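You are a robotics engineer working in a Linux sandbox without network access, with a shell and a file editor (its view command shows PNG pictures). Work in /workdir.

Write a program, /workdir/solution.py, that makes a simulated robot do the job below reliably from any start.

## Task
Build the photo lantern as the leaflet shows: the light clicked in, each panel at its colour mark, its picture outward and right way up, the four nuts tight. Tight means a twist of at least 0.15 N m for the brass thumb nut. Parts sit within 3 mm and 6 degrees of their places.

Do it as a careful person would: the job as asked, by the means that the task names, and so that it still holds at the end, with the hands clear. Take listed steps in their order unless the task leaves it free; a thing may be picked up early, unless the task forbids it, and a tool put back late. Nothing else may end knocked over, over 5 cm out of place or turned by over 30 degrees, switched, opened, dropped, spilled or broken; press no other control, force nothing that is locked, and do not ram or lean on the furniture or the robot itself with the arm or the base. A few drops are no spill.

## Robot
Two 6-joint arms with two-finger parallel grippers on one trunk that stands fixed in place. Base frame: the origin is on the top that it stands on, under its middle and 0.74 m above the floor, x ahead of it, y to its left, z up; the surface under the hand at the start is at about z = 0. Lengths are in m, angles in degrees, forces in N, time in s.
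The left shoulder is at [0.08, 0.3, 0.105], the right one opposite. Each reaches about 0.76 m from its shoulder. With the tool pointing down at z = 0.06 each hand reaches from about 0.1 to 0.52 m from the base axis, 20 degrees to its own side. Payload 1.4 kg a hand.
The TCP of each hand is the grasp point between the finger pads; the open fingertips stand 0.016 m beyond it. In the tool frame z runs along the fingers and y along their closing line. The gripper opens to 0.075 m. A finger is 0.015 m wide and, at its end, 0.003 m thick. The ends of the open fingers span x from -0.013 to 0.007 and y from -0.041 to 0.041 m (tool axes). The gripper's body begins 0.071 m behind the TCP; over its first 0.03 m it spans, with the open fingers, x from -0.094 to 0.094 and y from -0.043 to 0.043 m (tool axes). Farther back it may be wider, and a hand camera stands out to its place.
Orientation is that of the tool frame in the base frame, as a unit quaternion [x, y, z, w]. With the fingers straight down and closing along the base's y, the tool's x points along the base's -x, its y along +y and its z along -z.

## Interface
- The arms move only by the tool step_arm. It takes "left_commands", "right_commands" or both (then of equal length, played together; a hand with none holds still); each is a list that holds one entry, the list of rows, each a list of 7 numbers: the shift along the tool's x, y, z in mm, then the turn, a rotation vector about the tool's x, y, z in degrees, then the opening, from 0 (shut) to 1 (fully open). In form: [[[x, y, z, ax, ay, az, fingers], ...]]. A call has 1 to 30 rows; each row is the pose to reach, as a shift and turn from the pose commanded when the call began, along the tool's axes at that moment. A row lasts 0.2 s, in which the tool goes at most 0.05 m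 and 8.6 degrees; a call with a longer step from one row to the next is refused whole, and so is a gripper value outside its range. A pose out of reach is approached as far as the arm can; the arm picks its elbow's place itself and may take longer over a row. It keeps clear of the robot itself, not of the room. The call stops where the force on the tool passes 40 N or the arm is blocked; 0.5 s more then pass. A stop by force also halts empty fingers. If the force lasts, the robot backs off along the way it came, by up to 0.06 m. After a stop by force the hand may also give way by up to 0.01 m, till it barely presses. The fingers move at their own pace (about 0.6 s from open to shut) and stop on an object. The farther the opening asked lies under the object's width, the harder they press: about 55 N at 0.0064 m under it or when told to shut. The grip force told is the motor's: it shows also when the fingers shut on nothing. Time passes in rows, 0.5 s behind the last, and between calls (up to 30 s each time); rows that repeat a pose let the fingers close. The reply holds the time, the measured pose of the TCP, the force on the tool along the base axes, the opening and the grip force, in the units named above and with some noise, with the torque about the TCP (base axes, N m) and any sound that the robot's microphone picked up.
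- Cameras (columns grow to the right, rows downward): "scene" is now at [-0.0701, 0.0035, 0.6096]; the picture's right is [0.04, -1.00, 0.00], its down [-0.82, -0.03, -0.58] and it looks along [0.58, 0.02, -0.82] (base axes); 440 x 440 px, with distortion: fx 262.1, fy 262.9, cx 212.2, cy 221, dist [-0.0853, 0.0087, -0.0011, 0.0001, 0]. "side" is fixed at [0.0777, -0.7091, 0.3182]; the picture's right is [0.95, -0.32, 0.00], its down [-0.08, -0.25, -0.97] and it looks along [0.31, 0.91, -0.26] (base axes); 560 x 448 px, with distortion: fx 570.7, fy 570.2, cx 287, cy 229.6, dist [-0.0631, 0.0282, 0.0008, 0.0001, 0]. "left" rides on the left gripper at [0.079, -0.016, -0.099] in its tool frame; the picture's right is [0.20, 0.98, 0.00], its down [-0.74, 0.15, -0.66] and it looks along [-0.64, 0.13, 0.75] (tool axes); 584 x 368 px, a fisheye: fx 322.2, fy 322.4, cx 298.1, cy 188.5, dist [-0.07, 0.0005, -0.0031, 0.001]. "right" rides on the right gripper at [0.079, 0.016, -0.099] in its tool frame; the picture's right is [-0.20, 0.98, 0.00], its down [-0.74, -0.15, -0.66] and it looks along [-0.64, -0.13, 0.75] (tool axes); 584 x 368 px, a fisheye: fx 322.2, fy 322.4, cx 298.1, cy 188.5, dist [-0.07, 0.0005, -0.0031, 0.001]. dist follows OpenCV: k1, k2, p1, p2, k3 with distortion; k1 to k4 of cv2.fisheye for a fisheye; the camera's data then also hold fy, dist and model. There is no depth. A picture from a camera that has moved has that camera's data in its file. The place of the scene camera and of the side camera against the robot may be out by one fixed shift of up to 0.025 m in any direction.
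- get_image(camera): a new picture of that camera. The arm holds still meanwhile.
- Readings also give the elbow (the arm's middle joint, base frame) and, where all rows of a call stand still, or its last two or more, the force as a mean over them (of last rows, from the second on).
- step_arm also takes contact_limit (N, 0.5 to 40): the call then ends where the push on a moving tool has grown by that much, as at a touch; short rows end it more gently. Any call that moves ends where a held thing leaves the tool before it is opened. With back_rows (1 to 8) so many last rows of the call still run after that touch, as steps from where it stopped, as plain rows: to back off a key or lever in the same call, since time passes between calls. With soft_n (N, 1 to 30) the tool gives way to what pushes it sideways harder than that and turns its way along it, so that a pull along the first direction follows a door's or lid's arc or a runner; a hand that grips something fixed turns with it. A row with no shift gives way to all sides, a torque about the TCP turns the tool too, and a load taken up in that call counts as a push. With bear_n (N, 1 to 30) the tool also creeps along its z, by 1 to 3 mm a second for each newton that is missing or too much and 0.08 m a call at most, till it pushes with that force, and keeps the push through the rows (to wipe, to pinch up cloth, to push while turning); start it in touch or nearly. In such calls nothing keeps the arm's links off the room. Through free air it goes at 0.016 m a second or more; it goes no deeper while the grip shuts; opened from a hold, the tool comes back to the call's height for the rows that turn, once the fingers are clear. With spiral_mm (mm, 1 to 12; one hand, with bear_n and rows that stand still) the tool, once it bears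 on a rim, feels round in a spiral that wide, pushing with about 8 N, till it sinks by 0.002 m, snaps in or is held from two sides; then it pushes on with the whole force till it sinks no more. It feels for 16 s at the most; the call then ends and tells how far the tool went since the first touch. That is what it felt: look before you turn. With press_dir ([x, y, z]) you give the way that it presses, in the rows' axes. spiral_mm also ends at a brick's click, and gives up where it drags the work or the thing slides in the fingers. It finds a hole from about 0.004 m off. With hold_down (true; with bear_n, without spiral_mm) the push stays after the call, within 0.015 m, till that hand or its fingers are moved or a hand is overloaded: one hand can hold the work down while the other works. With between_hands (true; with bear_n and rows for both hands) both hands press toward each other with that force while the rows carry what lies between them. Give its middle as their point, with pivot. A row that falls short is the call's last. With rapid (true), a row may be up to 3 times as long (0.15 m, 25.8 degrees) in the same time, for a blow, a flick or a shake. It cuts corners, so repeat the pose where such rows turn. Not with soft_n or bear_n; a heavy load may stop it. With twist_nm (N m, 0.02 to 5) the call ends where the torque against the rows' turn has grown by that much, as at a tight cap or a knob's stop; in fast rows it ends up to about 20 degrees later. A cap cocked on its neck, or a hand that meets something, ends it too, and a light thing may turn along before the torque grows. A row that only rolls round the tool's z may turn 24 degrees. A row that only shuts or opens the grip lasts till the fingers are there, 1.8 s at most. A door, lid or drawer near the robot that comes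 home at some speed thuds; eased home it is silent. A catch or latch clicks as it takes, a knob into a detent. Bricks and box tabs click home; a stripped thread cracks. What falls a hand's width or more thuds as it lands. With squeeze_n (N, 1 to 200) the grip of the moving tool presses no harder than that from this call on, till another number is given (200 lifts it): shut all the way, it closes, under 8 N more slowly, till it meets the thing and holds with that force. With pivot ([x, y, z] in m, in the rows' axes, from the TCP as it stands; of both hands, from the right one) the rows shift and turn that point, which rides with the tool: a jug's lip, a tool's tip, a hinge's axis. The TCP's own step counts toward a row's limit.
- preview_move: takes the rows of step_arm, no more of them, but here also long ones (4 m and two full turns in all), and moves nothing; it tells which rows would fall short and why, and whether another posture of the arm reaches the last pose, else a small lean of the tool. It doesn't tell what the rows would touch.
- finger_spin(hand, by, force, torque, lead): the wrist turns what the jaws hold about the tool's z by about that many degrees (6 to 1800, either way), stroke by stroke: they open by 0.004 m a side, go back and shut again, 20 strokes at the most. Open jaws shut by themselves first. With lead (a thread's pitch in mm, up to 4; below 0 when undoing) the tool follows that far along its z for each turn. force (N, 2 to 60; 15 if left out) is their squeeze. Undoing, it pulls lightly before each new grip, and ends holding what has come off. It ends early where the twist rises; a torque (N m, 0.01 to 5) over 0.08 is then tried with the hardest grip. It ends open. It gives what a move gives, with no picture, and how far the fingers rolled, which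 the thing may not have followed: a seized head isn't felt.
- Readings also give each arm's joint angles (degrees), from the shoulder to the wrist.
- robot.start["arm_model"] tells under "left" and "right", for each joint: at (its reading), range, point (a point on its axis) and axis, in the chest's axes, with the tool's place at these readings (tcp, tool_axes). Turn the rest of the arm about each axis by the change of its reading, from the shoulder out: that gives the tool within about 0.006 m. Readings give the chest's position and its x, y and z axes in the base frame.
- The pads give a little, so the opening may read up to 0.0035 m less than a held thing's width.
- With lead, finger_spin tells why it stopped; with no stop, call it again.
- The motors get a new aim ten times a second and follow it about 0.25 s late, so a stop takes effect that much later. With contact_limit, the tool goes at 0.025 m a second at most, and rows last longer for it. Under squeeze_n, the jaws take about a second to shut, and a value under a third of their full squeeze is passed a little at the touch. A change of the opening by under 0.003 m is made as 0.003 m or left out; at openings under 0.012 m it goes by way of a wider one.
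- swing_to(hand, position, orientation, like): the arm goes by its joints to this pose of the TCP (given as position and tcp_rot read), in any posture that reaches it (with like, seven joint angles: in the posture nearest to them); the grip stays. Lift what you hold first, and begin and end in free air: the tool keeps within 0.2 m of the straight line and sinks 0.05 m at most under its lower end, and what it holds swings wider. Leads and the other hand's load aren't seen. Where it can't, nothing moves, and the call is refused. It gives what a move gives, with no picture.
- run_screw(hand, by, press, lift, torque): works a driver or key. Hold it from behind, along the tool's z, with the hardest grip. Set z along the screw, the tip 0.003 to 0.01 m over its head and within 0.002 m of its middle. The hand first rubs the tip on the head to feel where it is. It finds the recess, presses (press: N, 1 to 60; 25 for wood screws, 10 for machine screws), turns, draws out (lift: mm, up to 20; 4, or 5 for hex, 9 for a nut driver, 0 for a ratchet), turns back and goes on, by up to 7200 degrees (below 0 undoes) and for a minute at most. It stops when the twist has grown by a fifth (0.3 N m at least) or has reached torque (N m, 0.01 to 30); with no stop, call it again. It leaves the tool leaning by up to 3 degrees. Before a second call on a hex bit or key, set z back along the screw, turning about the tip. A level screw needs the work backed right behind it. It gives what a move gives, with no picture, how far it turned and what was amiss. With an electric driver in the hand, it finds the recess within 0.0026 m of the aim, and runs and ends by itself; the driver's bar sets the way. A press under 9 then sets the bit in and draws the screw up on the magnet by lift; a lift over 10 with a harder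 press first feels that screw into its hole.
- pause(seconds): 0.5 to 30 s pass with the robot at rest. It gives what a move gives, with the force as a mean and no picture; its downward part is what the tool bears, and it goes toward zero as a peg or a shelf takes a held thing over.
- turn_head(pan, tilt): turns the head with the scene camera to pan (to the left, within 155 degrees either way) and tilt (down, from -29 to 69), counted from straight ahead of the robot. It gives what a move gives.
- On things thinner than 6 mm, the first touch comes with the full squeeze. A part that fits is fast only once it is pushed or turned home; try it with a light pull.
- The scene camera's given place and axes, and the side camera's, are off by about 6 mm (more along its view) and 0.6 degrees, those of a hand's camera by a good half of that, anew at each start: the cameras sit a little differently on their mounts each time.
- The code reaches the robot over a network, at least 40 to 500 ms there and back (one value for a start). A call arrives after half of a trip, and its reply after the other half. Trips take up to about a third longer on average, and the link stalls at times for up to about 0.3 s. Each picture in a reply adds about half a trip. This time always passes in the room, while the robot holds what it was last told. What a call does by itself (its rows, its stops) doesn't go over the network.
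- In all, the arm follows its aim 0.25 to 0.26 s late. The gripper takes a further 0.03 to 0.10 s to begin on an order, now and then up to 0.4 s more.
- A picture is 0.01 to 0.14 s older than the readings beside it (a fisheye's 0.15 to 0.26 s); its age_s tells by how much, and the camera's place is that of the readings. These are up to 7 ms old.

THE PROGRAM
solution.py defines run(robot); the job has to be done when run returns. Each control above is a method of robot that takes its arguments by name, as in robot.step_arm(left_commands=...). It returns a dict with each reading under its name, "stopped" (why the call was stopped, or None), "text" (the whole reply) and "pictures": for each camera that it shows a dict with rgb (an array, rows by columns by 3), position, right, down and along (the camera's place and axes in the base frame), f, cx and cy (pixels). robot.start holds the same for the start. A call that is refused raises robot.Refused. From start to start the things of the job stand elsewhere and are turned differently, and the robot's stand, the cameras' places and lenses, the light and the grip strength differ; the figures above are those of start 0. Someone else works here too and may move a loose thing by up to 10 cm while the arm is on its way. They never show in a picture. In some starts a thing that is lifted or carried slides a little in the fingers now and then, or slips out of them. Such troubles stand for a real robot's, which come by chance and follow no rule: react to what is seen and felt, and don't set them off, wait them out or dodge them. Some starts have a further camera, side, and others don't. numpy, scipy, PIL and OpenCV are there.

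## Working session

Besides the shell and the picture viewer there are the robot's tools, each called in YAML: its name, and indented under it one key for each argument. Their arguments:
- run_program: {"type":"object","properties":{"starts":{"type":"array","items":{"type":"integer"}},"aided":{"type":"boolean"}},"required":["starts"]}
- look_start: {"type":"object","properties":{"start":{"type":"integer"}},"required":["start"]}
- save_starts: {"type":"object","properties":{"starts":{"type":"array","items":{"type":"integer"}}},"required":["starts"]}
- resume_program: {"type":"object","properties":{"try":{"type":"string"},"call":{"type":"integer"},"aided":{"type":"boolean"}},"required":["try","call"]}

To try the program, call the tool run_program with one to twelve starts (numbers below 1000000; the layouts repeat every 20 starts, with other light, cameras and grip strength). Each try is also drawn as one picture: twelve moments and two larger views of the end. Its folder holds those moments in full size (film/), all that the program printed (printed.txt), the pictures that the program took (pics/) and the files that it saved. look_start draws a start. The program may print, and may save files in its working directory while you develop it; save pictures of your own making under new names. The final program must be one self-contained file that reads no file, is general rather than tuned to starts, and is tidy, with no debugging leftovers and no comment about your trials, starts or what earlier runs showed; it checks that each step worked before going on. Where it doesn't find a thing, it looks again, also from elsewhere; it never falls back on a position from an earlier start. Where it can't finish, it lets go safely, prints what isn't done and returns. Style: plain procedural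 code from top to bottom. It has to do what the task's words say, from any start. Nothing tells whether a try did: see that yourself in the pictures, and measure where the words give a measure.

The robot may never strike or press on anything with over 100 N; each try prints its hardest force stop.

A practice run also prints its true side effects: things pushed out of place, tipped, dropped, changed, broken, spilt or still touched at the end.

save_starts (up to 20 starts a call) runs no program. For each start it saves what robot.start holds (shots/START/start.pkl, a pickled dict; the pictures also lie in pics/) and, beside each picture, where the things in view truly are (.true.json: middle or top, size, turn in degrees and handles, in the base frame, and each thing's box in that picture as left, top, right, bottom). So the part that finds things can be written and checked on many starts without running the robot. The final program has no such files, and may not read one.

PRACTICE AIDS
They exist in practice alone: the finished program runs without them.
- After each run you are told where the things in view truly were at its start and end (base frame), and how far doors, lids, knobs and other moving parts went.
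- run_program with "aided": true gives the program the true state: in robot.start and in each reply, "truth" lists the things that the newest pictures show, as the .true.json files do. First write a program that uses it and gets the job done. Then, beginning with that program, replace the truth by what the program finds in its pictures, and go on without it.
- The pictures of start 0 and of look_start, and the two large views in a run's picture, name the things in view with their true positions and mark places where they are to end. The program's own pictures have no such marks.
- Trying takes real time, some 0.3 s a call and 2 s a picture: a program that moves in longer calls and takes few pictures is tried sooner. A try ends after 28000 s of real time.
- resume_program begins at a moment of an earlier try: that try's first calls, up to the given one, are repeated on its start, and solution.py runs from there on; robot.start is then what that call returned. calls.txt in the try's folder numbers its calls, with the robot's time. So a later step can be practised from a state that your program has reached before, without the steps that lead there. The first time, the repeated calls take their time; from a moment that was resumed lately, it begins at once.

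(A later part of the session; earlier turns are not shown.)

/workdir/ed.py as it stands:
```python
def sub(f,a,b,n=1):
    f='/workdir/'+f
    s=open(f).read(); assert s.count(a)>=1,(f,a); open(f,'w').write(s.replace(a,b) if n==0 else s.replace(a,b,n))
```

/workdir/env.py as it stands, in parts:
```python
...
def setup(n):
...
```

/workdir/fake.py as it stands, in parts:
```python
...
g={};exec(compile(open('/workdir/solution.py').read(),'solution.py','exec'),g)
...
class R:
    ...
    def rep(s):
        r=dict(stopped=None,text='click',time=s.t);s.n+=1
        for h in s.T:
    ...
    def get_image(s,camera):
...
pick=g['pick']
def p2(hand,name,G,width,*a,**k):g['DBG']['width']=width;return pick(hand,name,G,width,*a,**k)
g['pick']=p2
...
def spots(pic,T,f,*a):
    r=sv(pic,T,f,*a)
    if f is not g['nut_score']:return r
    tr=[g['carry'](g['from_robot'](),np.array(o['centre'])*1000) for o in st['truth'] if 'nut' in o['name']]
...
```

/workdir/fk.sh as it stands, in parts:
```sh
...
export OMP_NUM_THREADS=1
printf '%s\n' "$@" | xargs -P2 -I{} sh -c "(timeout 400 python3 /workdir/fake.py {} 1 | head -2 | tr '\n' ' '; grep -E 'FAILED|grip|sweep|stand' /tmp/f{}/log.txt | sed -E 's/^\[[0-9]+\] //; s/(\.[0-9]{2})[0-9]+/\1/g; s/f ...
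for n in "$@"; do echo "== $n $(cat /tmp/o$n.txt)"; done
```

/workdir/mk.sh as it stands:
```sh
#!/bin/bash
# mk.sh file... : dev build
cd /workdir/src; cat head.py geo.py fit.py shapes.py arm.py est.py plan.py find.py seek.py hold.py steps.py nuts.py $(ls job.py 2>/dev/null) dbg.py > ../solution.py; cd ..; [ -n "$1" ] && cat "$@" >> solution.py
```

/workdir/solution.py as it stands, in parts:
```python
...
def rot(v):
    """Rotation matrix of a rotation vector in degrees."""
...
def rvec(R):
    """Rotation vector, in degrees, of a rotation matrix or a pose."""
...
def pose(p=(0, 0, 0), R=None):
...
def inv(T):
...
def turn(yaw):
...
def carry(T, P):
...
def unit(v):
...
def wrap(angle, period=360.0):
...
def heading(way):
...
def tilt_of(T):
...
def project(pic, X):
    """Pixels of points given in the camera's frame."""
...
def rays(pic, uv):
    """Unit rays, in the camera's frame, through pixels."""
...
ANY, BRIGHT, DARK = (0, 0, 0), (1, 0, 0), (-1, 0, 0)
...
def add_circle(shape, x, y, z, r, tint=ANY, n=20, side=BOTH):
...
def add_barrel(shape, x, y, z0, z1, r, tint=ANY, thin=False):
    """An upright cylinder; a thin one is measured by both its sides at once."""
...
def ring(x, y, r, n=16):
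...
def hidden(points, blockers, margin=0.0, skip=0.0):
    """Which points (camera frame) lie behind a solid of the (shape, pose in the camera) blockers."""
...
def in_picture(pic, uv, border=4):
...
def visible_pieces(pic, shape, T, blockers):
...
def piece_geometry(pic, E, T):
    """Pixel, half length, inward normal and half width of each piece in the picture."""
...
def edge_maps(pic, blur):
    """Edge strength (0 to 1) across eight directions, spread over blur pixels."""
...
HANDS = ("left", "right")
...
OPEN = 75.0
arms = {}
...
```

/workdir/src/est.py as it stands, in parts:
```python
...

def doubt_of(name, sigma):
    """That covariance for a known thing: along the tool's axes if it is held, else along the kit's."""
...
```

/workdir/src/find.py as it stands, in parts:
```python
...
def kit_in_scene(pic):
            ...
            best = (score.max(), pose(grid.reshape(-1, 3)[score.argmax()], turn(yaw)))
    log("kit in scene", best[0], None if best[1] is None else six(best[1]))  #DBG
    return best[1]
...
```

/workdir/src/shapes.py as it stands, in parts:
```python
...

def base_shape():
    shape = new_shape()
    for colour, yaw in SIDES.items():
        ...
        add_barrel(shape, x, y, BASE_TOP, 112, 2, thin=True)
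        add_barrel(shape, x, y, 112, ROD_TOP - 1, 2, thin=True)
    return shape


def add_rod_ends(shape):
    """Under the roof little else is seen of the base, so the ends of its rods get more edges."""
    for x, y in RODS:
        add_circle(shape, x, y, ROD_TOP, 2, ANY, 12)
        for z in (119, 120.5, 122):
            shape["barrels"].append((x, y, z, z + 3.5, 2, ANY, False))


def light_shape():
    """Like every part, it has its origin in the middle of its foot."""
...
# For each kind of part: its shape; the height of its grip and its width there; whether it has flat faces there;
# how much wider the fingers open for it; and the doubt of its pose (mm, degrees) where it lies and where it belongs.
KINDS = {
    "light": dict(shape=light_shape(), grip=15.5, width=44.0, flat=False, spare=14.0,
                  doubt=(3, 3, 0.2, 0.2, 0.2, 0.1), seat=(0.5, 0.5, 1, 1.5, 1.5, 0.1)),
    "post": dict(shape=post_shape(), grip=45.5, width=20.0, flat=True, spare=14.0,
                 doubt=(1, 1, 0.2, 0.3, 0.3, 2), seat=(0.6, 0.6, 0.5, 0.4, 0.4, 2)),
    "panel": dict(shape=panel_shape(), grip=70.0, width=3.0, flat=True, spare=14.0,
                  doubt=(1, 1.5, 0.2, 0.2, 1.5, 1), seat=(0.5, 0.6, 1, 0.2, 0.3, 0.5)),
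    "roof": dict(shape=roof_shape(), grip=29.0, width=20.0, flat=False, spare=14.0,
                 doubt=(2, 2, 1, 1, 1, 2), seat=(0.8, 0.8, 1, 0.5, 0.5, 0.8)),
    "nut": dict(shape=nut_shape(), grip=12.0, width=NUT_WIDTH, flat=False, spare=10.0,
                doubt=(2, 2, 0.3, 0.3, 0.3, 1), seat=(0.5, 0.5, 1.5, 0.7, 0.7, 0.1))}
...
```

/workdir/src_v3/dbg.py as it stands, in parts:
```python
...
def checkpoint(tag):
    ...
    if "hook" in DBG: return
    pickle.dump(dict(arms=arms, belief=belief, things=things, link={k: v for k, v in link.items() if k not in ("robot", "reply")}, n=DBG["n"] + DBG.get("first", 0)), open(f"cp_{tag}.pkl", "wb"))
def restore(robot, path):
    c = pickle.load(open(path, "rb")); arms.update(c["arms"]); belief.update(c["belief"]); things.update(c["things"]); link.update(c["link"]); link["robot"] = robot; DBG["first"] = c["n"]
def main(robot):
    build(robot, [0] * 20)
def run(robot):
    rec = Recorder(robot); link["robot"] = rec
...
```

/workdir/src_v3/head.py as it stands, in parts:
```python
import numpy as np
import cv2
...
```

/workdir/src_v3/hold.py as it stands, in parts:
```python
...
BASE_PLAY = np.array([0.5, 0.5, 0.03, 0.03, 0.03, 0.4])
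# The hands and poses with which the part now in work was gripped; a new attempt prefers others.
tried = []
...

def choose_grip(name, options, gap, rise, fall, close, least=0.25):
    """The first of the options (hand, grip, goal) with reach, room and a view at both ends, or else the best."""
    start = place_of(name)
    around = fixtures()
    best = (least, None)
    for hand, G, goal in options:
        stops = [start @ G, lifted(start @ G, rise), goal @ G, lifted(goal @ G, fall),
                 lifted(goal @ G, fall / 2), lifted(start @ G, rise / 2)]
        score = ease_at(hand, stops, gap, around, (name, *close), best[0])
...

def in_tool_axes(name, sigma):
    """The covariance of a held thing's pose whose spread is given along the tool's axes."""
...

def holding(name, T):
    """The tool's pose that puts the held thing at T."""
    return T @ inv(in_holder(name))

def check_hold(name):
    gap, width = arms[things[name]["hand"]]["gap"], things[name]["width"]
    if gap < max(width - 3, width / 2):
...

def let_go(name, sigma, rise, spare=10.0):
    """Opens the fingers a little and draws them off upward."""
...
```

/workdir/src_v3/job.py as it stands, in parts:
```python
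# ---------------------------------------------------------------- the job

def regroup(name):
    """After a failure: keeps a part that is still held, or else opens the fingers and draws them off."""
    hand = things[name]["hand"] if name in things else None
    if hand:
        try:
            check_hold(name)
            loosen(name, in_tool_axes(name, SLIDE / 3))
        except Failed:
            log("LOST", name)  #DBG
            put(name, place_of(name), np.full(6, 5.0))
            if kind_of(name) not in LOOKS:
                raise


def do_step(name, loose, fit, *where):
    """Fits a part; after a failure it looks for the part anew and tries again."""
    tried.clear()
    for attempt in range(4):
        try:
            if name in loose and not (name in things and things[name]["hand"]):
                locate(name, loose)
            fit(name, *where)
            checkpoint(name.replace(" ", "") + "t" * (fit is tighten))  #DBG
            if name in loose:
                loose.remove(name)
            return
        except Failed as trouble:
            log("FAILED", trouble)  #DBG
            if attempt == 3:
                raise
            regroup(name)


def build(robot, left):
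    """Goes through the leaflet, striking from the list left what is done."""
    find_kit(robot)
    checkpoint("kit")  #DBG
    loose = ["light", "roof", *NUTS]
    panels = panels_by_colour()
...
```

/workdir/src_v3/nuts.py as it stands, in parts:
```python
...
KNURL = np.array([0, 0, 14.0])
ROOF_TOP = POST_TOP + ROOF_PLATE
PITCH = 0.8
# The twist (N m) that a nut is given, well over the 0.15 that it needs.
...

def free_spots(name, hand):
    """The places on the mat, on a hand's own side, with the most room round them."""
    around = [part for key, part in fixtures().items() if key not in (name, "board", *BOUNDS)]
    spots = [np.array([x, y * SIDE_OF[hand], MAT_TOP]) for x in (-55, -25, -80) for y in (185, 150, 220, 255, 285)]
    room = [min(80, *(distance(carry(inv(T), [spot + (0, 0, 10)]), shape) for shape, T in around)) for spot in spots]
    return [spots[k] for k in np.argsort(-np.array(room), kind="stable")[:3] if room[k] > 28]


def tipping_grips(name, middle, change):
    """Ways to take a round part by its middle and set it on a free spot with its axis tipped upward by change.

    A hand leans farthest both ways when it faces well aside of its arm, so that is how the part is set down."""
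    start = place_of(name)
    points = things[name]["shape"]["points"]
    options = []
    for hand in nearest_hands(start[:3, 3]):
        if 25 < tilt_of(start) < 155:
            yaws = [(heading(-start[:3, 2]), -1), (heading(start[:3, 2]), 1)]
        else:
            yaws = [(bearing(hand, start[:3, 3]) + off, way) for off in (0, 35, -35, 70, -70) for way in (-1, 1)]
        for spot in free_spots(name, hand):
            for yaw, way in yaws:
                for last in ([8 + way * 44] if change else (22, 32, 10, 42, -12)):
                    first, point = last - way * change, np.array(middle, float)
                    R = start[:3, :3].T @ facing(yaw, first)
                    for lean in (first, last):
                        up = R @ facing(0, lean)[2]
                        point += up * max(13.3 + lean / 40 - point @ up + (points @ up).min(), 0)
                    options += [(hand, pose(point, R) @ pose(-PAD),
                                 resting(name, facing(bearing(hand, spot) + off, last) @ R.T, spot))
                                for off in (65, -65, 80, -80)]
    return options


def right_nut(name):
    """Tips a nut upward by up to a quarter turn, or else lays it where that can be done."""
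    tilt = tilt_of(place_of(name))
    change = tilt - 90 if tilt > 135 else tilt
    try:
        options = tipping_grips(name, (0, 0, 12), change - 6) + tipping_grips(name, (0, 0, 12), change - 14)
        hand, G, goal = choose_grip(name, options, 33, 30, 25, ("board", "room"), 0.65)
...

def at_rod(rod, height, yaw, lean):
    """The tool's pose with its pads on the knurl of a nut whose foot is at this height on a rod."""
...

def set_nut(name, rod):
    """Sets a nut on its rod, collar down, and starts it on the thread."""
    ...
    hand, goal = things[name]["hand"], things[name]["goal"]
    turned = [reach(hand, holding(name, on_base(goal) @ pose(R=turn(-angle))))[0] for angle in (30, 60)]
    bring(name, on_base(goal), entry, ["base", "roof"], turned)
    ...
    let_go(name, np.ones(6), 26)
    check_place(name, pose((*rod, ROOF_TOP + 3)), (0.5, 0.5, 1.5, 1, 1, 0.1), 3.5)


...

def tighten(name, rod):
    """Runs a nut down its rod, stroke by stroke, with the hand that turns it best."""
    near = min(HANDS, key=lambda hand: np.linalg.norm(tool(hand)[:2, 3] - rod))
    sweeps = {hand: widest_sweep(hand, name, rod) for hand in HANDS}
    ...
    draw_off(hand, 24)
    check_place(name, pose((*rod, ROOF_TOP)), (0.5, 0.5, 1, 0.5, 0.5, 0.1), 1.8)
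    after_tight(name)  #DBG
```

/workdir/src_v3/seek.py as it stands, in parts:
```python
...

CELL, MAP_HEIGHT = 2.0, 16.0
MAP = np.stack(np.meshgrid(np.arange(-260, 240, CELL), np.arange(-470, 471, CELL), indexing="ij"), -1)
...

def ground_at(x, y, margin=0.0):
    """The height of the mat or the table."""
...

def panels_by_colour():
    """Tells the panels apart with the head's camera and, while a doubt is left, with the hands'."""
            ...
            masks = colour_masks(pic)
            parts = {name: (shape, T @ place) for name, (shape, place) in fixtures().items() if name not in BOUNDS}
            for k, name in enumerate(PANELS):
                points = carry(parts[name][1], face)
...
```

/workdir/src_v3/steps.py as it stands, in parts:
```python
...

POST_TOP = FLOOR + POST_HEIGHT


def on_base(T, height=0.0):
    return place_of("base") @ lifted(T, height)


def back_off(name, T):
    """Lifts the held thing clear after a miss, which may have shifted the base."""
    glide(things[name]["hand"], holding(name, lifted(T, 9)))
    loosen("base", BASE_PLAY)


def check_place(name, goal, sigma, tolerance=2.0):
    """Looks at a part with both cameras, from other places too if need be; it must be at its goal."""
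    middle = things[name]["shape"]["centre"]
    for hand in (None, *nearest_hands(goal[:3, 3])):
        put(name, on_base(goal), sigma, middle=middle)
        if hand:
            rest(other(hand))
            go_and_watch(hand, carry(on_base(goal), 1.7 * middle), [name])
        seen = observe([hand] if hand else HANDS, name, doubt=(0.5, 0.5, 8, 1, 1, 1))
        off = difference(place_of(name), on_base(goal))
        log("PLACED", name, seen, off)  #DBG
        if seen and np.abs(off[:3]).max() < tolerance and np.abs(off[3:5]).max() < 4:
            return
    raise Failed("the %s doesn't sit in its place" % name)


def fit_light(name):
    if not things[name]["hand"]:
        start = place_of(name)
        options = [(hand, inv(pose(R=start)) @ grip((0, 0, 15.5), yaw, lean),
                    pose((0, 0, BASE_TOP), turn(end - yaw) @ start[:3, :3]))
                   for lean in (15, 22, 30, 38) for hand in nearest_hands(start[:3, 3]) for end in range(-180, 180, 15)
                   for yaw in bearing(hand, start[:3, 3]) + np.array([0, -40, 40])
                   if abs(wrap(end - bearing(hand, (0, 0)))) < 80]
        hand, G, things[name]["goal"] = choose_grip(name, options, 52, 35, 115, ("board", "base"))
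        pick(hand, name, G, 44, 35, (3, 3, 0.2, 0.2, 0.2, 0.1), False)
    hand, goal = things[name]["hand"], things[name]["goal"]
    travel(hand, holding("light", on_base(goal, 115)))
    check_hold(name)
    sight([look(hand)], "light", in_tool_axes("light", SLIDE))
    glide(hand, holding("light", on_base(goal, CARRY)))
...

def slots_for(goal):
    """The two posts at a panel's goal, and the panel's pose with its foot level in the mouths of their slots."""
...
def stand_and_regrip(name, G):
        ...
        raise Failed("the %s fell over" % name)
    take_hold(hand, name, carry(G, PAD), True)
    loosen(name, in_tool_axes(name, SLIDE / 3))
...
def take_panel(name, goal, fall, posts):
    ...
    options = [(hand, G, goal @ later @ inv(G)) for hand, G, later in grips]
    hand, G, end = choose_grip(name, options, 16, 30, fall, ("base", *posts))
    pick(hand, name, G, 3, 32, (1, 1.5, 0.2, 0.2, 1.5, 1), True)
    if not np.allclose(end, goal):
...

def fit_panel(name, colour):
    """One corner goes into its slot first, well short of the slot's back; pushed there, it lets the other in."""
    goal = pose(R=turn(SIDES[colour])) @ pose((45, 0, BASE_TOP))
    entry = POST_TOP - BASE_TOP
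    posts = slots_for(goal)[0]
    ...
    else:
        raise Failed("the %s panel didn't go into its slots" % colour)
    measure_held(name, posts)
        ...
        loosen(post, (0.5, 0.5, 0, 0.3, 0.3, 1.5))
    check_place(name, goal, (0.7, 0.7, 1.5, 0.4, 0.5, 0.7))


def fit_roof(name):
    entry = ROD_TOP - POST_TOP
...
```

```bash
cd /workdir && cat > /tmp/e2.py <<'E'
import re
from ed import sub
s=open('src/seek.py').read()
a=s.index('def ground_at'); b=s.index('def panels_by_colour')
new='''def ground_at(kind, x, y, margin=0.0):
    """The height of what a kind of part would lie on: the table, the mat, the base or the roof."""
    if max(abs(x), abs(y)) < 60 + margin and kind not in ("nut", "roof"):
        return BASE_TOP
    if max(abs(x), abs(y)) < 60 + margin and kind == "nut" and "roof" not in loose:
        return ROOF_TOP
    return MAT_TOP if abs(x - 22.2) < 135 + margin and abs(y) < 320 + margin else 0.0


def ways_to_lie(kind, x, y, yaw):
    """The poses in which a part seen at x, y can rest, the usual one first."""
    lies = [pose(R=turn(yaw))]
    if kind == "post":
        lies += [pose((0, 0, 10), turn(yaw) @ rot((0, 90, 0))) @ pose((0, 0, -POST_HEIGHT / 2))]
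    if kind == "panel":
        lies = [pose((0, 0, 1.5), turn(yaw) @ rot((0, -90, 0))) @ pose((0, 0, -PANEL_HEIGHT / 2))]
    if kind == "nut":
        lies += [pose((0, 0, NUT_HEIGHT), rot((180, 0, 0)))]
        lies += [pose((0, 0, 11.4), turn(way) @ rot((0, slope, 0))) @ pose((0, 0, -middle))
                 for slope, middle in ((90, 10), (52.5, 10.9)) for way in range(0, 360, 30)]
    levels = dict.fromkeys(ground_at(kind, x, y, margin) for margin in ((20,) if kind == "roof" else (0, 8, -8)))
    return [pose((x, y, z)) @ lie for lie in lies for z in levels]


def put_loose(name, T):
    """Notes a part as lying at about T; it is surer of its height and slope than of its place."""
    kind = kind_of(name)
    shape = KINDS[kind]["shape"]
    middle = shape["centre"] if KINDS[kind]["flat"] else (0, 0, 5 if kind == "roof" else 10)
    x, y, _ = carry(T, middle)
    uneven = ground_at(kind, x, y, shape["radius"] / 2) != ground_at(kind, x, y, -shape["radius"] / 2)
    slope = 4 if uneven or KINDS[kind]["flat"] and tilt_of(T) > 25 else 0.4
    spin = 3 if kind in ("roof", "post", "panel") else 10 if abs(T[2, 2]) < 0.8 else 0.1
    put(name, T, along_axes(T, (4, 4, slope / 2, slope, slope, spin)), None, shape, middle)


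def known_in(T):
    return {name: (thing["shape"], T @ place_of(name)) for name, thing in things.items() if name not in BOUNDS}


def spots_by_colour(pic, T, kind):
    score_of, height, apart = LOOKS[kind]
    score, yaw = score_of(*table_map(pic, T))
    known, eye = all_but(known_in(T)), inv(T)[:3, 3]
    spots = []
    while score.max() > 1 and len(spots) < 8:
        cell = np.unravel_index(score.argmax(), score.shape)
        way = (*MAP[cell], MAP_HEIGHT) - eye
        for level in (ROOF_TOP, BASE_TOP, MAT_TOP, 0):
            point = eye + way * (level + height - eye[2]) / way[2]
            if ground_at(kind, *point[:2], 3) >= level:
                break
        around = carry(T, np.c_[ring(*point[:2], height / 2, 8), np.full(8, point[2])])
        shown = in_picture(pic, project(pic, around)) & ~hidden(around, known, margin=1)
        if shown.sum() > 3 and room_at(point[None], "room") > 0 and room_at(point[None], "robot") > -20:
            spots.append(np.r_[point[:2], yaw[cell], score[cell]])
        score[np.linalg.norm(MAP - MAP[cell], axis=2) < apart] = 0
    return spots


def spots_by_edges(pic, T, kind):
    """Slides a part's edges, in each way that it can lie, over squares of the table; known parts are blanked out."""
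    shape, parts = KINDS[kind]["shape"], all_but(known_in(T), "board", "base")
    rows, columns = pic["rgb"].shape[:2]
    pixels = np.stack(np.meshgrid(np.arange(1, columns, 2), np.arange(1, rows, 2)), -1)
    free = ~hidden(rays(pic, pixels) * 2000, parts, margin=2).reshape(pixels.shape[:2])
    maps = edge_maps(pic, 1.2) * cv2.resize(free.astype(np.float32), (columns, rows))
    square = np.stack(np.meshgrid(*[np.arange(-29, 30, 2.0)] * 2), -1).reshape(-1, 2)
    spots = []
    for x, y in np.stack(np.meshgrid(np.arange(-210, 151, 60), np.arange(-390, 391, 60)), -1).reshape(-1, 2):
        if not in_picture(pic, project(pic, carry(T, [(x, y, MAT_TOP)])), -30)[0]:
            continue
        for yaw in range(0, 180, 6):
            for lie in ways_to_lie(kind, x, y, yaw):
                E = visible_pieces(pic, shape, T @ lie, [])
                if len(E) < 30 or tilt_of(lie) < 25 and (yaw >= 90 or yaw % 18):
                    continue
                E = E[:: len(E) // 70 + 1]
                uv, _, normal, _ = piece_geometry(pic, E, T @ lie)
                moves = [project(pic, carry(T @ pose(d) @ lie, E[:, :3])) - uv for d in np.eye(3)[:2]]
                at = (uv + 0.5 + np.tensordot(square, moves, 1)).astype(int)
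                way = np.round(np.arctan2(normal[:, 1], normal[:, 0]) * 8 / np.pi).astype(int) % 8
                score = maps[way, at[..., 1].clip(0, rows - 1), at[..., 0].clip(0, columns - 1)].mean(1)
                spots.append(np.r_[square[score.argmax()] + (x, y), yaw, score.max()])
    best = []
    for spot in sorted(spots, key=lambda spot: -spot[3])[:200]:
        if spot[3] > 0.03 and all(np.hypot(*(spot - each)[:2]) > 30 for each in best):
            best.append(spot)
    return best


def spots_in(pic, T, kind):
    """The places (x, y, turn, score) at which a kind of part seems to lie, the likeliest first."""
    spots = (spots_by_colour if kind in LOOKS else spots_by_edges)(pic, T, kind)
    log("   spots", kind, np.array(spots[:5]))  #DBG
    return spots


def overview():
    """Swings both arms aside and takes a picture with the head's camera; gives it with the kit's pose in it."""
    for hand in HANDS:
        rest(hand, 40)
    pic = dict(link["robot"].get_image(camera="scene")["pictures"]["scene"])
    return pic, align_scene(pic)


def survey(name):
    """Notes where the head's camera shows the loose parts; gives the likely spots for the named one."""
    pic, T = overview()
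    names = [name] + [part for part in loose if part != name]
    for part in names:
        things.pop(part, None)
    spots = {}
    for kind in KINDS:
        sought = [part for part in names if kind_of(part) == kind]
        spots[kind] = spots_in(pic, T, kind) if sought else []
        for part, spot in zip(sought, spots[kind]):
            put_loose(part, ways_to_lie(kind, *spot[:3])[0])
    return spots[kind_of(name)]


def inspect(name, poses):
    """Looks closely whether a part lies in one of these poses, and notes the best."""
    put_loose(name, poses[0])
    target = carry(poses[0], things[name]["shape"]["centre"])
    for hand in nearest_hands(target):
        rest(other(hand))
        if not go_and_watch(hand, target, [name], (), np.array([135, 165, 205, 255, 315]) + things[name]["shape"]["radius"]):
            continue
        pic = look(hand)
        sight([pic], "board")
        blockers = all_but(blockers_for(hand), name)
        shares = []
        for T in poses:
            put_loose(name, T)
            shares.append(match([(pic, blockers)], name)[0])
        log("   inspect", name, int(np.argmax(shares)), np.sort(shares)[::-1][:4])  #DBG
        put_loose(name, poses[int(np.argmax(shares))])
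        if max(shares) > 0.55 and sight([pic], name):
            return True
    return False


def view_from(hand, target):
    """A picture of the table round target from a hand's camera, with the kit's pose in it; None if out of reach."""
    rest(other(hand))
    for lean, away in ((12, 270), (25, 290), (40, 310), (55, 330)):
        try:
            travel(hand, view_pose(hand, target, facing(bearing(hand, target), lean), away), OPEN)
        except Failed:
            continue
        pic = look(hand)
        sight([pic], "board")
        return pic, inv(tool(hand) @ mount_of(hand))


def locate(name, again):
    """Finds a loose part: where it last was, with the head's camera, or else with the hands' from all round."""
    kind = kind_of(name)
    if again and name in things and inspect(name, [lifted(place_of(name), height) for height in (0, 4, 8, 13)]):
        return
    for target in (None, (-60, -170), (-60, 170), (70, -130), (70, 130), (-30, -330), (-30, 330), (-140, 0), (0, 0)):
        if target is None:
            spots = survey(name)
        else:
            things.pop(name, None)
            view = view_from(nearest_hands(target)[0], np.array([*target, MAT_TOP]))
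            spots = spots_in(*view, kind) if view else []
        for spot in spots[:4 if kind in LOOKS else 2]:
            for part in loose:
                if kind_of(part) == kind and part in things and np.hypot(*(place_of(part)[:2, 3] - spot[:2])) < 12:
                    del things[part]
            if inspect(name, ways_to_lie(kind, *spot[:3])):
                return
    things.pop(name, None)
    raise Failed("the %s wasn't found" % name)


'''
s=s[:a]+new+s[b:]
s=s.replace('''CELL, MAP_HEIGHT = 2.0, 16.0''','''# The parts that have no known place, as the pins and the stands are for the posts and the panels.
loose = []
CELL, MAP_HEIGHT = 2.0, 16.0''')
s=s.replace('''            parts = {name: (shape, T @ place) for name, (shape, place) in fixtures().items() if name not in BOUNDS}\n''','''            parts = known_in(T)\n''')
open('src/seek.py','w').write(s)

# ---- hold
sub('src/hold.py','''def choose_grip(name, options, gap, rise, fall, close, least=0.25):
    """The first of the options (hand, grip, goal) with reach, room and a view at both ends, or else the best."""
    start = place_of(name)
    around = fixtures()
    best = (least, None)
    for hand, G, goal in options:
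        stops = [start @ G, lifted(start @ G, rise), goal @ G, lifted(goal @ G, fall),
                 lifted(goal @ G, fall / 2), lifted(start @ G, rise / 2)]''','''def choose_grip(name, options, fall, close, least=0.25):
    """The first of the options (hand, grip, goal) with reach, room and a view at both ends, or else the best."""
    start, around, kind = place_of(name), fixtures(), KINDS[kind_of(name)]
    gap = kind["width"] + min(kind["spare"], 12)
    best = (least, None)
    for hand, G, goal in options:
        stops = [start @ G, lifted(start @ G, kind["rise"]), goal @ G, lifted(goal @ G, fall),
                 lifted(goal @ G, fall / 2), lifted(start @ G, kind["rise"] / 2)]''')
s=open('src/hold.py').read()
a=s.index('def in_tool_axes'); b=s.index('def holding')
s=s[:a]+'''def take_hold(hand, name, point):
    """Notes a thing as held at its point: the pads centre it and square it to themselves."""
    flat = KINDS[kind_of(name)]["flat"]
    things[name].update(start=place_of(name), width=arms[hand]["gap"])
    X = inv(tool(hand)) @ place_of(name)
    across = X[1, :3]
    if flat:
        k = np.abs(across).argmax()
        squared = np.eye(3)[k] * np.sign(across[k])
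    else:
        squared = unit(across * (1, 1, 0))
    R = X[:3, :3] @ rot(np.degrees(np.cross(squared, across)))
    log("   held at", carry(X, point), "gap", arms[hand]["gap"], np.degrees(np.cross(squared, across)))  #DBG
    T = pose(carry(X, point) * (1, 0, 1), R) @ pose(-np.array(point))
    put(name, T, along_axes(T, (1.5, 0.25, 1.5, 0.4, 1.5, 0.4 if flat else 1.5)), hand, middle=point)


def pick(hand, name, G):
    """Grips and lifts a thing, looking at it from above and again between the fingers."""
    kind = KINDS[kind_of(name)]
    width, rise, narrow, doubt = kind["width"], kind["rise"], kind["width"] + kind["spare"], doubt_of(name, kind["doubt"])
    rest(other(hand), 40 * (place_of(name)[1, 3] * SIDE_OF[hand] < 0))
    above = need(hand, lifted(place_of(name) @ G, rise), reach(hand, place_of(name) @ G)[0])
    around = obstacles(hand)
    wide = [gap for gap in (OPEN, (OPEN + narrow) / 2) if clearance(hand, above, gap, around, [name]) > 10]
    travel(hand, above, (wide + [narrow])[0])
    loosen(name, doubt)
    if not observe([hand], name, doubt=doubt * 9):
        raise Failed("the %s wasn't where it had been" % name)
    for tolerance in (2.4, 3.2, 4.0):
        glide(hand, lifted(place_of(name) @ G, rise), jaws=narrow)
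        glide(hand, lifted(place_of(name) @ G, rise * 0.45), 7)
        learn_sag(hand, 0.7)
        glide(hand, place_of(name) @ G, 5)
        learn_sag(hand, 0.3)
        loosen(name, doubt / 9)
        if sight([look(hand)], name, doubt * 4) == 0:
            break
        log("   arrived", difference(place_of(name) @ G, tool(hand)))  #DBG
        if np.linalg.norm(difference(place_of(name) @ G, tool(hand))[:3]) < tolerance:
            set_jaws(hand, 0)
            if max(width - 4.5, 0.4) < arms[hand]["gap"] < width + 1.5:
                take_hold(hand, name, carry(G, PAD))
                draw_off(hand, 28)
                return check_hold(name)
            log("   bad gap", arms[hand]["gap"])  #DBG
            set_jaws(hand, narrow)
            break
    draw_off(hand, rise)
    raise Failed("the %s wasn't gripped" % name)


'''+s[b:]
s=s.replace('in_tool_axes(','doubt_of(').replace('things[name]["hand"]','holder(name)')
s+='''def free_spots(name, hand):
    """The places on the mat, on a hand's own side, with the most room round them."""
    around = all_but(fixtures(), name, "board", *BOUNDS)
    size = things[name]["shape"]["radius"]
    spots = [np.array([x, y * SIDE_OF[hand], MAT_TOP]) for x in (-55, -25, -80) for y in (185, 150, 220, 255, 285)]
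    room = [min(65, *(distance(carry(inv(T), [spot + (0, 0, 10)]), shape) - size for shape, T in around))
            for spot in spots]
    return [spots[k] for k in np.argsort(-np.array(room), kind="stable")[:3] if room[k] > 12 - size / 5]


def tipping_grips(name, end, change):
    """Ways to take a part by its middle and set it on a free spot with one end (1 or -1) tipped upward by change.

    A hand leans farthest both ways when it faces well aside of its arm, so that is how the part is set down."""
    start, kind = place_of(name), KINDS[kind_of(name)]
    options = []
    for hand in nearest_hands(start[:3, 3]):
        ahead = bearing(hand, start[:3, 3])
        if 25 < tilt_of(start) < 155:
            yaws = [(heading(way * end * start[:3, 2]), way) for way in (-1, 1)]
        else:
            yaws = heading(start[:3, 0]) + np.arange(4) * 90 if kind["flat"] else ahead + ASIDE
            yaws = [(yaw, way) for yaw in yaws for way in ((-1, 1) if change else (1,))]
        for spot in free_spots(name, hand):
            for yaw, way in yaws:
                for last in ([8 + way * 44] if change else (22, 10, 32, 0, -12, 42)):
                    first, point = last - way * change, np.array([0, 0, kind["grip"]])
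                    R = start[:3, :3].T @ facing(yaw, first)
                    for lean in (first, last):
                        up = R @ facing(0, lean)[2]
                        point += up * max(13.3 + lean / 40 - point @ up + (kind["shape"]["points"] @ up).min(), 0)
                    options += [(hand, pose(point, R) @ pose(-PAD),
                                 resting(name, facing(bearing(hand, spot) + off, last) @ R.T, spot))
                                for off in (65, -65, 80, -80) + (30, -30) * (not change)]
    return options


def set_aside(name):
    """Tips a part upward by up to a quarter turn, or else lays it where it can be taken better."""
    tilt = tilt_of(place_of(name))
    if name in POSTS:
        changes = [(1, tilt - 6)] + [(-1, 174 - tilt)] * (tilt > 86)
    else:
        changes = [(1, tilt - 90 * (tilt > 135) - short) for short in (6, 14)]
    try:
        options = [option for change in changes if tilt > 25 for option in tipping_grips(name, *change)]
        hand, G, goal = choose_grip(name, options, 25, GROUND, 0.65)
    except Failed:
        hand, G, goal = choose_grip(name, tipping_grips(name, 1, 0), 25, GROUND)
    pick(hand, name, G)
    touch_down(name, goal)
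    let_go(name, (2, 2, 1, 1, 1, 1), KINDS[kind_of(name)]["rise"] + 25 * (name in POSTS), 14)
    middle = carry(place_of(name), things[name]["shape"]["centre"])
    yaw = heading(place_of(name)[:3, 2 if 25 < tilt_of(goal) < 155 else 0])
    if not inspect(name, ways_to_lie(kind_of(name), *middle[:2], yaw)):
        raise Failed("the %s isn't where it was set down" % name)


def take(name, grips_for, fall, close):
    """Picks a part up, unless it is held, with one of the grips (hand, grip, goal) for the way it stands.

    One that has fallen over or stands out of reach is first set aside."""
    for attempt in range(6):
        if holder(name):
            return
        start = place_of(name)
        try:
            least = 0.7 if name in NUTS and not attempt else 0.25
            hand, G, goal = choose_grip(name, grips_for(start) if tilt_of(start) < 25 else [], fall, close, least)
        except Failed:
            set_aside(name)
            continue
        things[name]["goal"] = goal
        return pick(hand, name, G)
    raise Failed("the %s couldn't be stood upright" % name)


'''
s=s.replace('''# The hands and poses with''','''GROUND = ("board", "room")
# Bearings of a hand's fingers against that of its arm, the best first.
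ASIDE = np.array([0, 20, -20, 40, -40, 60, -60, 80, -80, 100, -100])
# The hands and poses with''')
s=s.replace('''def let_go(name, sigma, rise, spare=10.0):''','''def let_go(name, sigma, rise, spare=10.0):''')
open('src/hold.py','w').write(s)
sub('src/shapes.py','width=44.0, flat=False, spare=14.0,','width=44.0, flat=False, spare=14.0, rise=35.0,')
sub('src/shapes.py','width=20.0, flat=True, spare=14.0,','width=20.0, flat=True, spare=14.0, rise=45.0,')
sub('src/shapes.py','width=3.0, flat=True, spare=14.0,','width=3.0, flat=True, spare=14.0, rise=32.0,')
sub('src/shapes.py','width=20.0, flat=False, spare=14.0,','width=20.0, flat=False, spare=14.0, rise=35.0,')
sub('src/shapes.py','flat=False, spare=10.0,','flat=False, spare=10.0, rise=30.0,')
sub('src/shapes.py','''# how much wider the fingers open for it; and the doubt of its pose (mm, degrees) where it lies and where it belongs.''','''# how much wider the fingers open for it and from how high they come down; and the doubt of its pose (mm, degrees)
# where it lies and where it belongs.''')

# ---- steps
s=open('src/steps.py').read()
a=s.index('POST_TOP = FLOOR'); b=s.index('def slots_for')
s=s[:a]+'''def on_base(T, height=0.0):
    return place_of("base") @ lifted(T, height)


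def back_off(name, T):
    """Lifts the held thing clear after a miss, which may have shifted the base."""
    glide(holder(name), holding(name, lifted(T, 9)))
    loosen("base", BASE_PLAY)


def sits(name, goal, play=2.0):
    """Whether a part that was left at its goal is seen there, with both cameras or from other places."""
    if name not in things or holder(name) or np.hypot(*off_goal(name, on_base(goal))[:2]) > 6:
        return False
    middle = things[name]["shape"]["centre"]
    for hand in (None, *nearest_hands(goal[:3, 3])):
        put(name, on_base(goal), KINDS[kind_of(name)]["seat"], middle=middle)
        if hand:
            rest(other(hand))
            go_and_watch(hand, carry(on_base(goal), 1.7 * middle), [name])
        seen = observe([hand] if hand else HANDS, name, doubt=doubt_of(name, (0.1, 0.1, 8, 0.2, 0.2, 0.2)))
        off = difference(place_of(name), on_base(goal))
        log("PLACED", name, seen, off)  #DBG
        if seen and np.abs(off[:2]).max() < 2.5 and -play - 1 < off[2] < play and np.abs(off[3:5]).max() < 4:
            return True
    return False


def fit_light(name, goal):
    def grips_for(start):
        return [(hand, inv(pose(R=start)) @ grip((0, 0, 15.5), yaw, lean), pose((0, 0, BASE_TOP), turn(end - yaw) @ start[:3, :3]))
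                for lean in (15, 22, 30, 38) for hand in nearest_hands(start[:3, 3]) for end in range(-180, 180, 15)
                for yaw in bearing(hand, start[:3, 3]) + np.array([0, -40, 40])
                if abs(wrap(end - bearing(hand, (0, 0)))) < 80]

    take(name, grips_for, 115, ("board", "base"))
    hand, goal = holder(name), things[name]["goal"]
    travel(hand, holding(name, on_base(goal, 115)))
    check_hold(name)
    sight([look(hand)], name, doubt_of(name, SLIDE))
    glide(hand, holding(name, on_base(goal, CARRY)))
    go_and_watch(other(hand), (0, 0, 45), [name, "base"])
    measure_held(name)
    enter(name, lambda: on_base(goal, RING_TOP - BASE_TOP), [(0, 0, 0)], (0.5, 0.5), 5, 0.9)
    let_go(name, (1, 1, 1, 1, 1, 0.1), 22, 7)
    log("light", difference(place_of("light"), on_base(goal)))  #DBG
    click_light(hand, pose(on_base(goal, 25.5)[:3, 3], tool(hand)))


def click_light(hand, top):
    """Presses the top of the light with the shut fingers until it clicks."""
    tip = np.array([0, 0, FINGER_PROFILE[0, 0]])
    top = top @ pose(-tip)
    for _ in range(3):
        glide(hand, lifted(top, 14), jaws=6)
        learn_sag(hand)
        glide(hand, lifted(top, -3), 4)
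        for force in (12, 19, 25, 30, 34):
            if link["snapped"] or np.linalg.norm(difference(tool(hand), top)[:3]) > 3 + force / 2:
                break
            try:
                press(hand, tip, force, 3)
            except Failed:
                break
            log("   press", force, difference(tool(hand), top), arms[hand]["force"])  #DBG
        ease(hand)
        if link["snapped"]:
            break
    glide(hand, lifted(top, 30), 8)
    draw_off(hand, 70, 40)
    loosen("base", BASE_PLAY)
    if not link["snapped"]:
        raise Failed("the light didn't click in")


def fit_post(name, goal):
    entry = ROD_TOP - FLOOR
    take(name, lambda start: [(hand, grip((0, 0, height), yaw, lean), goal @ pose(R=turn(end - yaw)))
                              for lean in (22, 28, 34, 40, 46) for height in (64, 54) for hand in HANDS
                              for yaw in (0, -90, 90, 180) for end in (0, -90, 90)], entry + CARRY, ("base",))
    goal = things[name]["goal"]
    bring(name, on_base(goal), entry, ["base"])
    enter(name, lambda: on_base(goal, entry), [(0, 0, 0)], (0.7, 0.7), 8, 3.5)
    lower(name, on_base(goal))
    let_go(name, (0.6, 0.6, 2, 0.3, 0.3, 1.5), 75)


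'''+s[b:]
s=s.replace('in_tool_axes(','doubt_of(').replace('things[name]["hand"]','holder(name)')
s=s.replace('take_hold(hand, name, carry(G, PAD), True)','take_hold(hand, name, carry(G, PAD))')
s=s.replace('choose_grip(name, options, 16, 30, fall, ("base", *posts))','choose_grip(name, options, fall, ("base", *posts))')
s=s.replace('pick(hand, name, G, 3, 32, (1, 1.5, 0.2, 0.2, 1.5, 1), True)','pick(hand, name, G)')
s=s.replace('def fit_panel(name, colour):','def fit_panel(name, goal):').replace('''    goal = pose(R=turn(SIDES[colour])) @ pose((45, 0, BASE_TOP))\n''','    things[name]["goal"] = goal\n')
s=s.replace('''raise Failed("the %s panel didn't go into its slots" % colour)''','''raise Failed("the %s didn't go into its slots" % name)''')
s=s.replace('''    check_place(name, goal, (0.7, 0.7, 1.5, 0.4, 0.5, 0.7))\n''','')
a=s.index('def fit_roof')
s=s[:a]+'''def fit_roof(name, goal):
    entry = ROD_TOP - POST_TOP
    take(name, lambda start: [(hand, grip((0, 0, 29), yaw, lean), goal @ pose(R=turn(end)))
                              for lean in (18, 26, 34) for hand in HANDS
                              for yaw in bearing(hand, start[:3, 3]) + ASIDE[:7] - rvec(start)[2]
                              for end in (0, 90, 180, 270) if abs(wrap(end + yaw - bearing(hand, (0, 0)))) < 50],
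         entry + CARRY, ("base",))
    goal = things[name]["goal"]
    bring(name, on_base(goal), entry, ["base"])
    enter(name, lambda: on_base(goal, entry), np.c_[RODS, np.zeros(4)], (0.9, 0.9), 9, 5)
    lower(name, on_base(goal))
    let_go(name, (0.6, 0.6, 2, 0.3, 0.3, 1.5), 35)
    things["base"]["shape"] = base_shape(roofed=True)


'''
open('src/steps.py','w').write(s)
sub('src/shapes.py','''def add_rod_ends(shape):
    """Under the roof little else is seen of the base, so the ends of its rods get more edges."""
    for x, y in RODS:
        add_circle(shape, x, y, ROD_TOP, 2, ANY, 12)
        for z in (119, 120.5, 122):
            shape["barrels"].append((x, y, z, z + 3.5, 2, ANY, False))


''','')
sub('src/shapes.py','''def base_shape():
''','''def base_shape(roofed=False):
    """Under the roof little is seen of it but the ends of its rods, which then get more edges."""
''')
sub('src/shapes.py','''        add_barrel(shape, x, y, 112, ROD_TOP - 1, 2, thin=True)
''','''        add_barrel(shape, x, y, 112, ROD_TOP - 1, 2, thin=True)
        if roofed:
            add_circle(shape, x, y, ROD_TOP, 2, ANY, 12)
            shape["barrels"] += [(x, y, z, z + 3.5, 2, ANY, False) for z in (119, 120.5, 122)]
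''')
# ---- nuts
s=open('src/nuts.py').read()
a=s.index('def free_spots'); b=s.index('def at_rod')
s=s[:a]+s[b:]
s=s.replace('ROOF_TOP = POST_TOP + ROOF_PLATE\n','')
a=s.index('def set_nut'); b=s.index('    turned = [reach')
s=s[:a]+'''def set_nut(name, goal):
    """Sets a nut on its rod, collar down, and starts it on the thread."""
    entry, rod = ROD_TOP - ROOF_TOP, goal[:2, 3]
    take(name, lambda start: [(hand, grip(KNURL, yaw, lean), pose((*rod, ROOF_TOP), turn(bearing(hand, rod) + end - yaw)))
                              for lean in (24, 30, 18, 36, 42, 12) for hand in nearest_hands(start[:3, 3])
                              for end in (25, 0, 55) for yaw in bearing(hand, start[:3, 3]) + ASIDE - rvec(start)[2]],
         entry + CARRY, (*LANTERN, "room"))
    hand, goal = holder(name), things[name]["goal"]
'''+s[b:]
s=s.replace('''    check_place(name, pose((*rod, ROOF_TOP + 3)), (0.5, 0.5, 1.5, 1, 1, 0.1), 3.5)\n''','')
s=s.replace('''def tighten(name, rod):
    """Runs a nut down its rod, stroke by stroke, with the hand that turns it best."""
''','''def tighten(name, goal):
    """Runs a nut down its rod, stroke by stroke, with the hand that turns it best."""
    rod = goal[:2, 3]
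''')
s=s.replace('''    check_place(name, pose((*rod, ROOF_TOP)), (0.5, 0.5, 1, 0.5, 0.5, 0.1), 1.8)\n''','''    if not sits(name, goal, 1.8):
        raise Failed("the %s isn't down on the roof" % name)\n''')
open('src/nuts.py','w').write(s)
open('src/job.py','w').write('''# ---------------------------------------------------------------- the job

def regroup(name):
    """After a failure: a part that has left the fingers may be at either end of its way, or else anywhere."""
    if not holder(name):
        return
    try:
        check_hold(name)
        loosen(name, doubt_of(name, SLIDE / 3))
    except Failed:
        log("LOST", name)  #DBG
        spot, thing = place_of(name)[:2, 3], things[name]
        ends = [T for T in (thing["start"], thing.get("goal", thing["start"])) if np.hypot(*(spot - T[:2, 3])) < 15]
        if ends:
            put_loose(name, pose((*spot, ends[0][2, 3]), ends[0]))
        else:
            del things[name]


def place(name, goal, fit, again):
    """Fits a part at its goal, unless it is there already, and checks it."""
    def done():
        return link["snapped"] and sits(name, goal, 3.5 if name in NUTS else 2.0)

    if not done():
        if again and name not in loose:
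            loose.append(name)
        if name in loose and not holder(name):
            locate(name, again)
        fit(name, goal)
        if not done():
            raise Failed("the %s doesn't sit in its place" % name)
    if name in loose:
        loose.remove(name)


def insist(name, goal, fit):
    """Does a step, and tries again after a failure."""
    tried.clear()
    for attempt in range(6):
        try:
            return tighten(name, goal) if fit is tighten else place(name, goal, fit, attempt > 0)
        except Failed as trouble:
            log("FAILED", trouble)  #DBG
            regroup(name)
            if attempt == 5:
                raise


def leaflet(panels):
    """The steps in their order: the words for each, its part, the part's goal on the base, and how it is done."""
    steps = [("the light", "light", pose((0, 0, LIGHT_SEAT)), fit_light)]
    for n, (k, rod) in enumerate(((1, 3), (2, 0), (0, 2), (3, 1))):
        steps.append(("post %d" % (n + 1), POSTS[k], pose((*RODS[rod], FLOOR)), fit_post))
    for colour in ("blue", "green", "yellow", "red"):
        goal = pose(R=turn(SIDES[colour])) @ pose((45, 0, BASE_TOP))
        steps.append(("the %s panel" % colour, panels.get(colour), goal, fit_panel))
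    steps.append(("the roof", "roof", pose((0, 0, POST_TOP)), fit_roof))
    for n, rod in enumerate(RODS[[0, 3, 1, 2]]):
        steps.append(("setting nut %d" % (n + 1), NUTS[n], pose((*rod, ROOF_TOP + 3)), set_nut))
        steps.append(("tightening nut %d" % (n + 1), NUTS[n], pose((*rod, ROOF_TOP)), tighten))
    return steps


def stand_down():
    """Sets down what is still held, opens the fingers and parks both arms, as far as that can be done."""
    for hand in HANDS:
        for name in load_of(hand):
            for spot in free_spots(name, hand):
                with suppress(Failed):
                    touch_down(name, resting(name, place_of(name)[:3, :3], spot))
                    break
            with suppress(Failed):
                let_go(name, np.full(6, 5.0), 60, 14)
    for hand in HANDS:
        with suppress(Failed):
            set_jaws(hand, max(arms[hand]["jaws"], arms[hand]["gap"] + 10))
            rest(hand)


def run(robot):
    steps = leaflet({})
    try:
        find_kit(robot)
        checkpoint("kit")  #DBG
        loose.extend(["light", "roof", *NUTS])
        steps = leaflet(panels_by_colour())
        steps = dev_steps(steps)  #DBG
        while steps:
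            insist(*steps[0][1:])
            checkpoint(steps[0][1].replace(" ", "") + "t" * (steps[0][3] is tighten))  #DBG
            steps.pop(0)
        print("The lantern is built.")
    except Failed as trouble:
        print("Stopped: %s. Not done: %s." % (trouble, ", ".join(step[0] for step in steps)))
        log("GAVE UP", trouble)  #DBG
    if "base" in things:
        stand_down()


''')
sub('src/head.py','import numpy as np','from contextlib import suppress\n\nimport numpy as np')
sub('src/dbg.py','''def main(robot):
    build(robot, [0] * 20)
''','''main = run
''')
sub('src/dbg.py','pickle.dump(dict(arms=arms,','pickle.dump(dict(loose=loose, arms=arms,')
sub('src/dbg.py','link["robot"] = robot; DBG["first"]','loose[:] = c.get("loose", []); link["robot"] = robot; DBG["first"]')
E
python3 /tmp/e2.py && ./mk.sh; python3 -m pyflakes solution.py 2>/dev/null | head; python3 - <<'E'
s=open('/workdir/fake.py').read()
s=s.replace("text='click'","text='heard: snap' if g['DBG'].get('pressed') else ''")
s=s.replace("def p2(hand,name,G,width,*a,**k):g['DBG']['width']=width;return pick(hand,name,G,width,*a,**k)","def p2(hand,name,G):g['DBG']['width']=g['KINDS'][name.split()[0]]['width'];return pick(hand,name,G)\npr=g['press']\ndef press(*a):g['DBG']['pressed']=1;return pr(*a)\ng['press']=press")
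s=s.replace("if f is not g['nut_score']","if f!='nut'")
open('/workdir/fake.py','w').write(s)
E
./fk.sh 1 3
```

```text
== 1 The lantern is built. time 1042 calls 594 light 1.0 left |post 1 1.0 left |post 2 1.0 left |post 0 1.0 left |post 3 1.0 left |panel 0 1.0 right |stand 1.0 [ 60. -125. 10. 0. 0. -174.09]|panel 2 1.0 right |stand 1.0 [ 60. -125. 10. 0. 0. 5.91]|panel 1 1.0 left |panel 3 1.0 right |roof 1.0 left |nut 0 1.0 right |sweep right 30. 119.44..-10.56|nut 1 1.0 left |sweep left 24. 25.42..-124.58|nut 2 1.0 right |sweep right 24. 139.6..-10.4|nut 3 1.0 right |sweep right 24. 133...-17.|
== 3 The lantern is built. time 1042 calls 594 light 1.0 left |post 1 1.0 left |post 2 1.0 left |post 0 1.0 left |post 3 1.0 left |panel 0 1.0 right |stand 1.0 [ 60. -125. 10. 0. 0. -174.1]|panel 2 1.0 right |stand 1.0 [ 60. -125. 10. 0. 0. 5.9]|panel 1 1.0 left |panel 3 1.0 right |roof 1.0 left |nut 0 1.0 right |sweep right 30. 119.44..-10.56|nut 1 0.83 right |sweep right 24. 121.75..-28.25|nut 2 1.0 right |sweep right 24. 139.61..-10.39|nut 3 1.0 right |sweep right 24. 133.01..-16.99|
```

```bash
cd /workdir && python3 - <<'E'
from ed import sub
sub('src/job.py','''        return link["snapped"] and sits(name, goal, 3.5 if name in NUTS else 2.0)
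''','''        seen = sits(name, goal, 3.5 if name in NUTS else 2.0)
        return link["snapped"] if name == "light" else seen
''')
E
cat > src/exp20.py <<'E'
# drop tests
_follow=follow
def follow(hand, path, jaws=None):
    load=load_of(hand); rng=DBG.setdefault('rng',np.random.default_rng(int(link['robot'].start['pictures']['scene']['rgb'].sum())%9973))
    if load and len(path)>6 and sys._getframe(1).f_code.co_name=='travel' and sys._getframe(2).f_code.co_name!='touch_down' and kind_of(load[0]) in DROPS and load[0] not in DBG.setdefault('dropped',[]):
        DBG['dropped'].append(load[0]); k=int(rng.uniform(.1,.8)*len(path))+1
        _follow(hand,path[:k],jaws); log('DROP',load[0],six(place_of(load[0])))
        set_jaws(hand,things[load[0]]['width']+6); set_jaws(hand,things[load[0]]['width']+6); set_jaws(hand,0)
        raise Failed('dropped')
    _follow(hand,path,jaws)
import sys
DROPS=('light','post')
def dev_steps(steps): return steps[:5]
E
./mk.sh src/exp20.py; cat > t45.py <<'E'
from env import *
import time
for n in (0,5):
    st=setup(n);pic=dict(st['pictures']['scene']);link['kit in scene']=kit_in_scene(pic);align_scene(pic);T=align_scene(pic)
    for name,stand in zip(PANELS,STANDS):put(name,pose((*stand,MAT_TOP),turn(180)),np.ones(6),None,KINDS['panel']['shape'])
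    for name,pin in list(zip(POSTS,PINS))[1:]:put(name,pose((*pin,MAT_TOP)),np.ones(6),None,KINDS['post']['shape'])
    t=time.time();print(np.array(spots_by_edges(pic,T,'post'))[:5].round(3),PINS[0],time.time()-t)
E
OMP_NUM_THREADS=1 python3 t45.py
```

```text
[[-65.   -21.    90.     0.24]
 [-65.    17.    90.     0.23]
 [129.   223.    72.     0.23]
 [-11.   -55.   174.     0.21]
 [167.   241.    24.     0.21]] [124. 220.] 4.805098056793213
[[-63.   -21.    90.     0.23]
 [-63.    19.    96.     0.21]
 [-15.   -53.   174.     0.2 ]
 [  1.    55.     6.     0.2 ]
 [-35.   301.   108.     0.2 ]] [124. 220.] 4.6725075244903564
```

```bash
cd /workdir && cat > src/exp21.py <<'E'
# drop data
def main(robot):
    find_kit(robot); loose.extend(["light","roof",*NUTS]); panels=panels_by_colour(); survey('light')
    rng=np.random.default_rng(int(robot.start['pictures']['scene']['rgb'].sum())%9973); out=[]
    steps=leaflet(panels)
    for _,name,goal,fit in steps[1:9]:
        try:
            tried.clear()
            if name in POSTS:
                take(name, lambda start: [(hand, grip((0, 0, 64), yaw, lean), goal @ pose(R=turn(end - yaw))) for lean in (22, 28, 34, 40, 46) for hand in HANDS for yaw in (0, -90, 90) for end in (0, -90, 90)], 126, ("base",)); g=things[name]['goal']
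            else:
                take_panel(name,goal,110,[]); g=goal
            hand=holder(name); T=holding(name,lifted(g,120)); path=route(hand,need(hand,T,reach(hand,T)[0]),20)
            k=int(rng.uniform(0,.9)*len(path))+1
            follow(hand,path[:k]); log('DROP',name,six(place_of(name)))
            for _ in range(2): set_jaws(hand,things[name]['width']+6)
            p=place_of(name)[:3,3]; del things[name]
            draw_off(hand,40)
            pic,T=overview(); tr=DBG['truth']; views=[(pic,T)]
            for target in sorted([(-60, -170), (-60, 170), (70, -130), (70, 130), (0,0)],key=lambda t:np.hypot(*(p[:2]-t)))[:2]:
                v=view_from(nearest_hands(target)[0], np.array([*target, MAT_TOP]))
                if v: views.append(v)
            log('TRUTH',name,[(o['name'],o['centre'],o.get('yaw'),o.get('tilt')) for o in tr if kind_of(name) in o['name']])
            out.append(dict(name=name,p=p,truth=tr,views=[({k:v for k,v in pic.items() if isinstance(k,str) and k not in('colours','slopes')},T) for pic,T in views],things={n:place_of(n) for n in things}))
            pickle.dump(out,open('drops.pkl','wb'))
        except Failed as e: log('FAILED',e)
E
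./mk.sh src/exp21.py; python3 -c "import ast;ast.parse(open('solution.py').read())"
```

```text
(no output)
```

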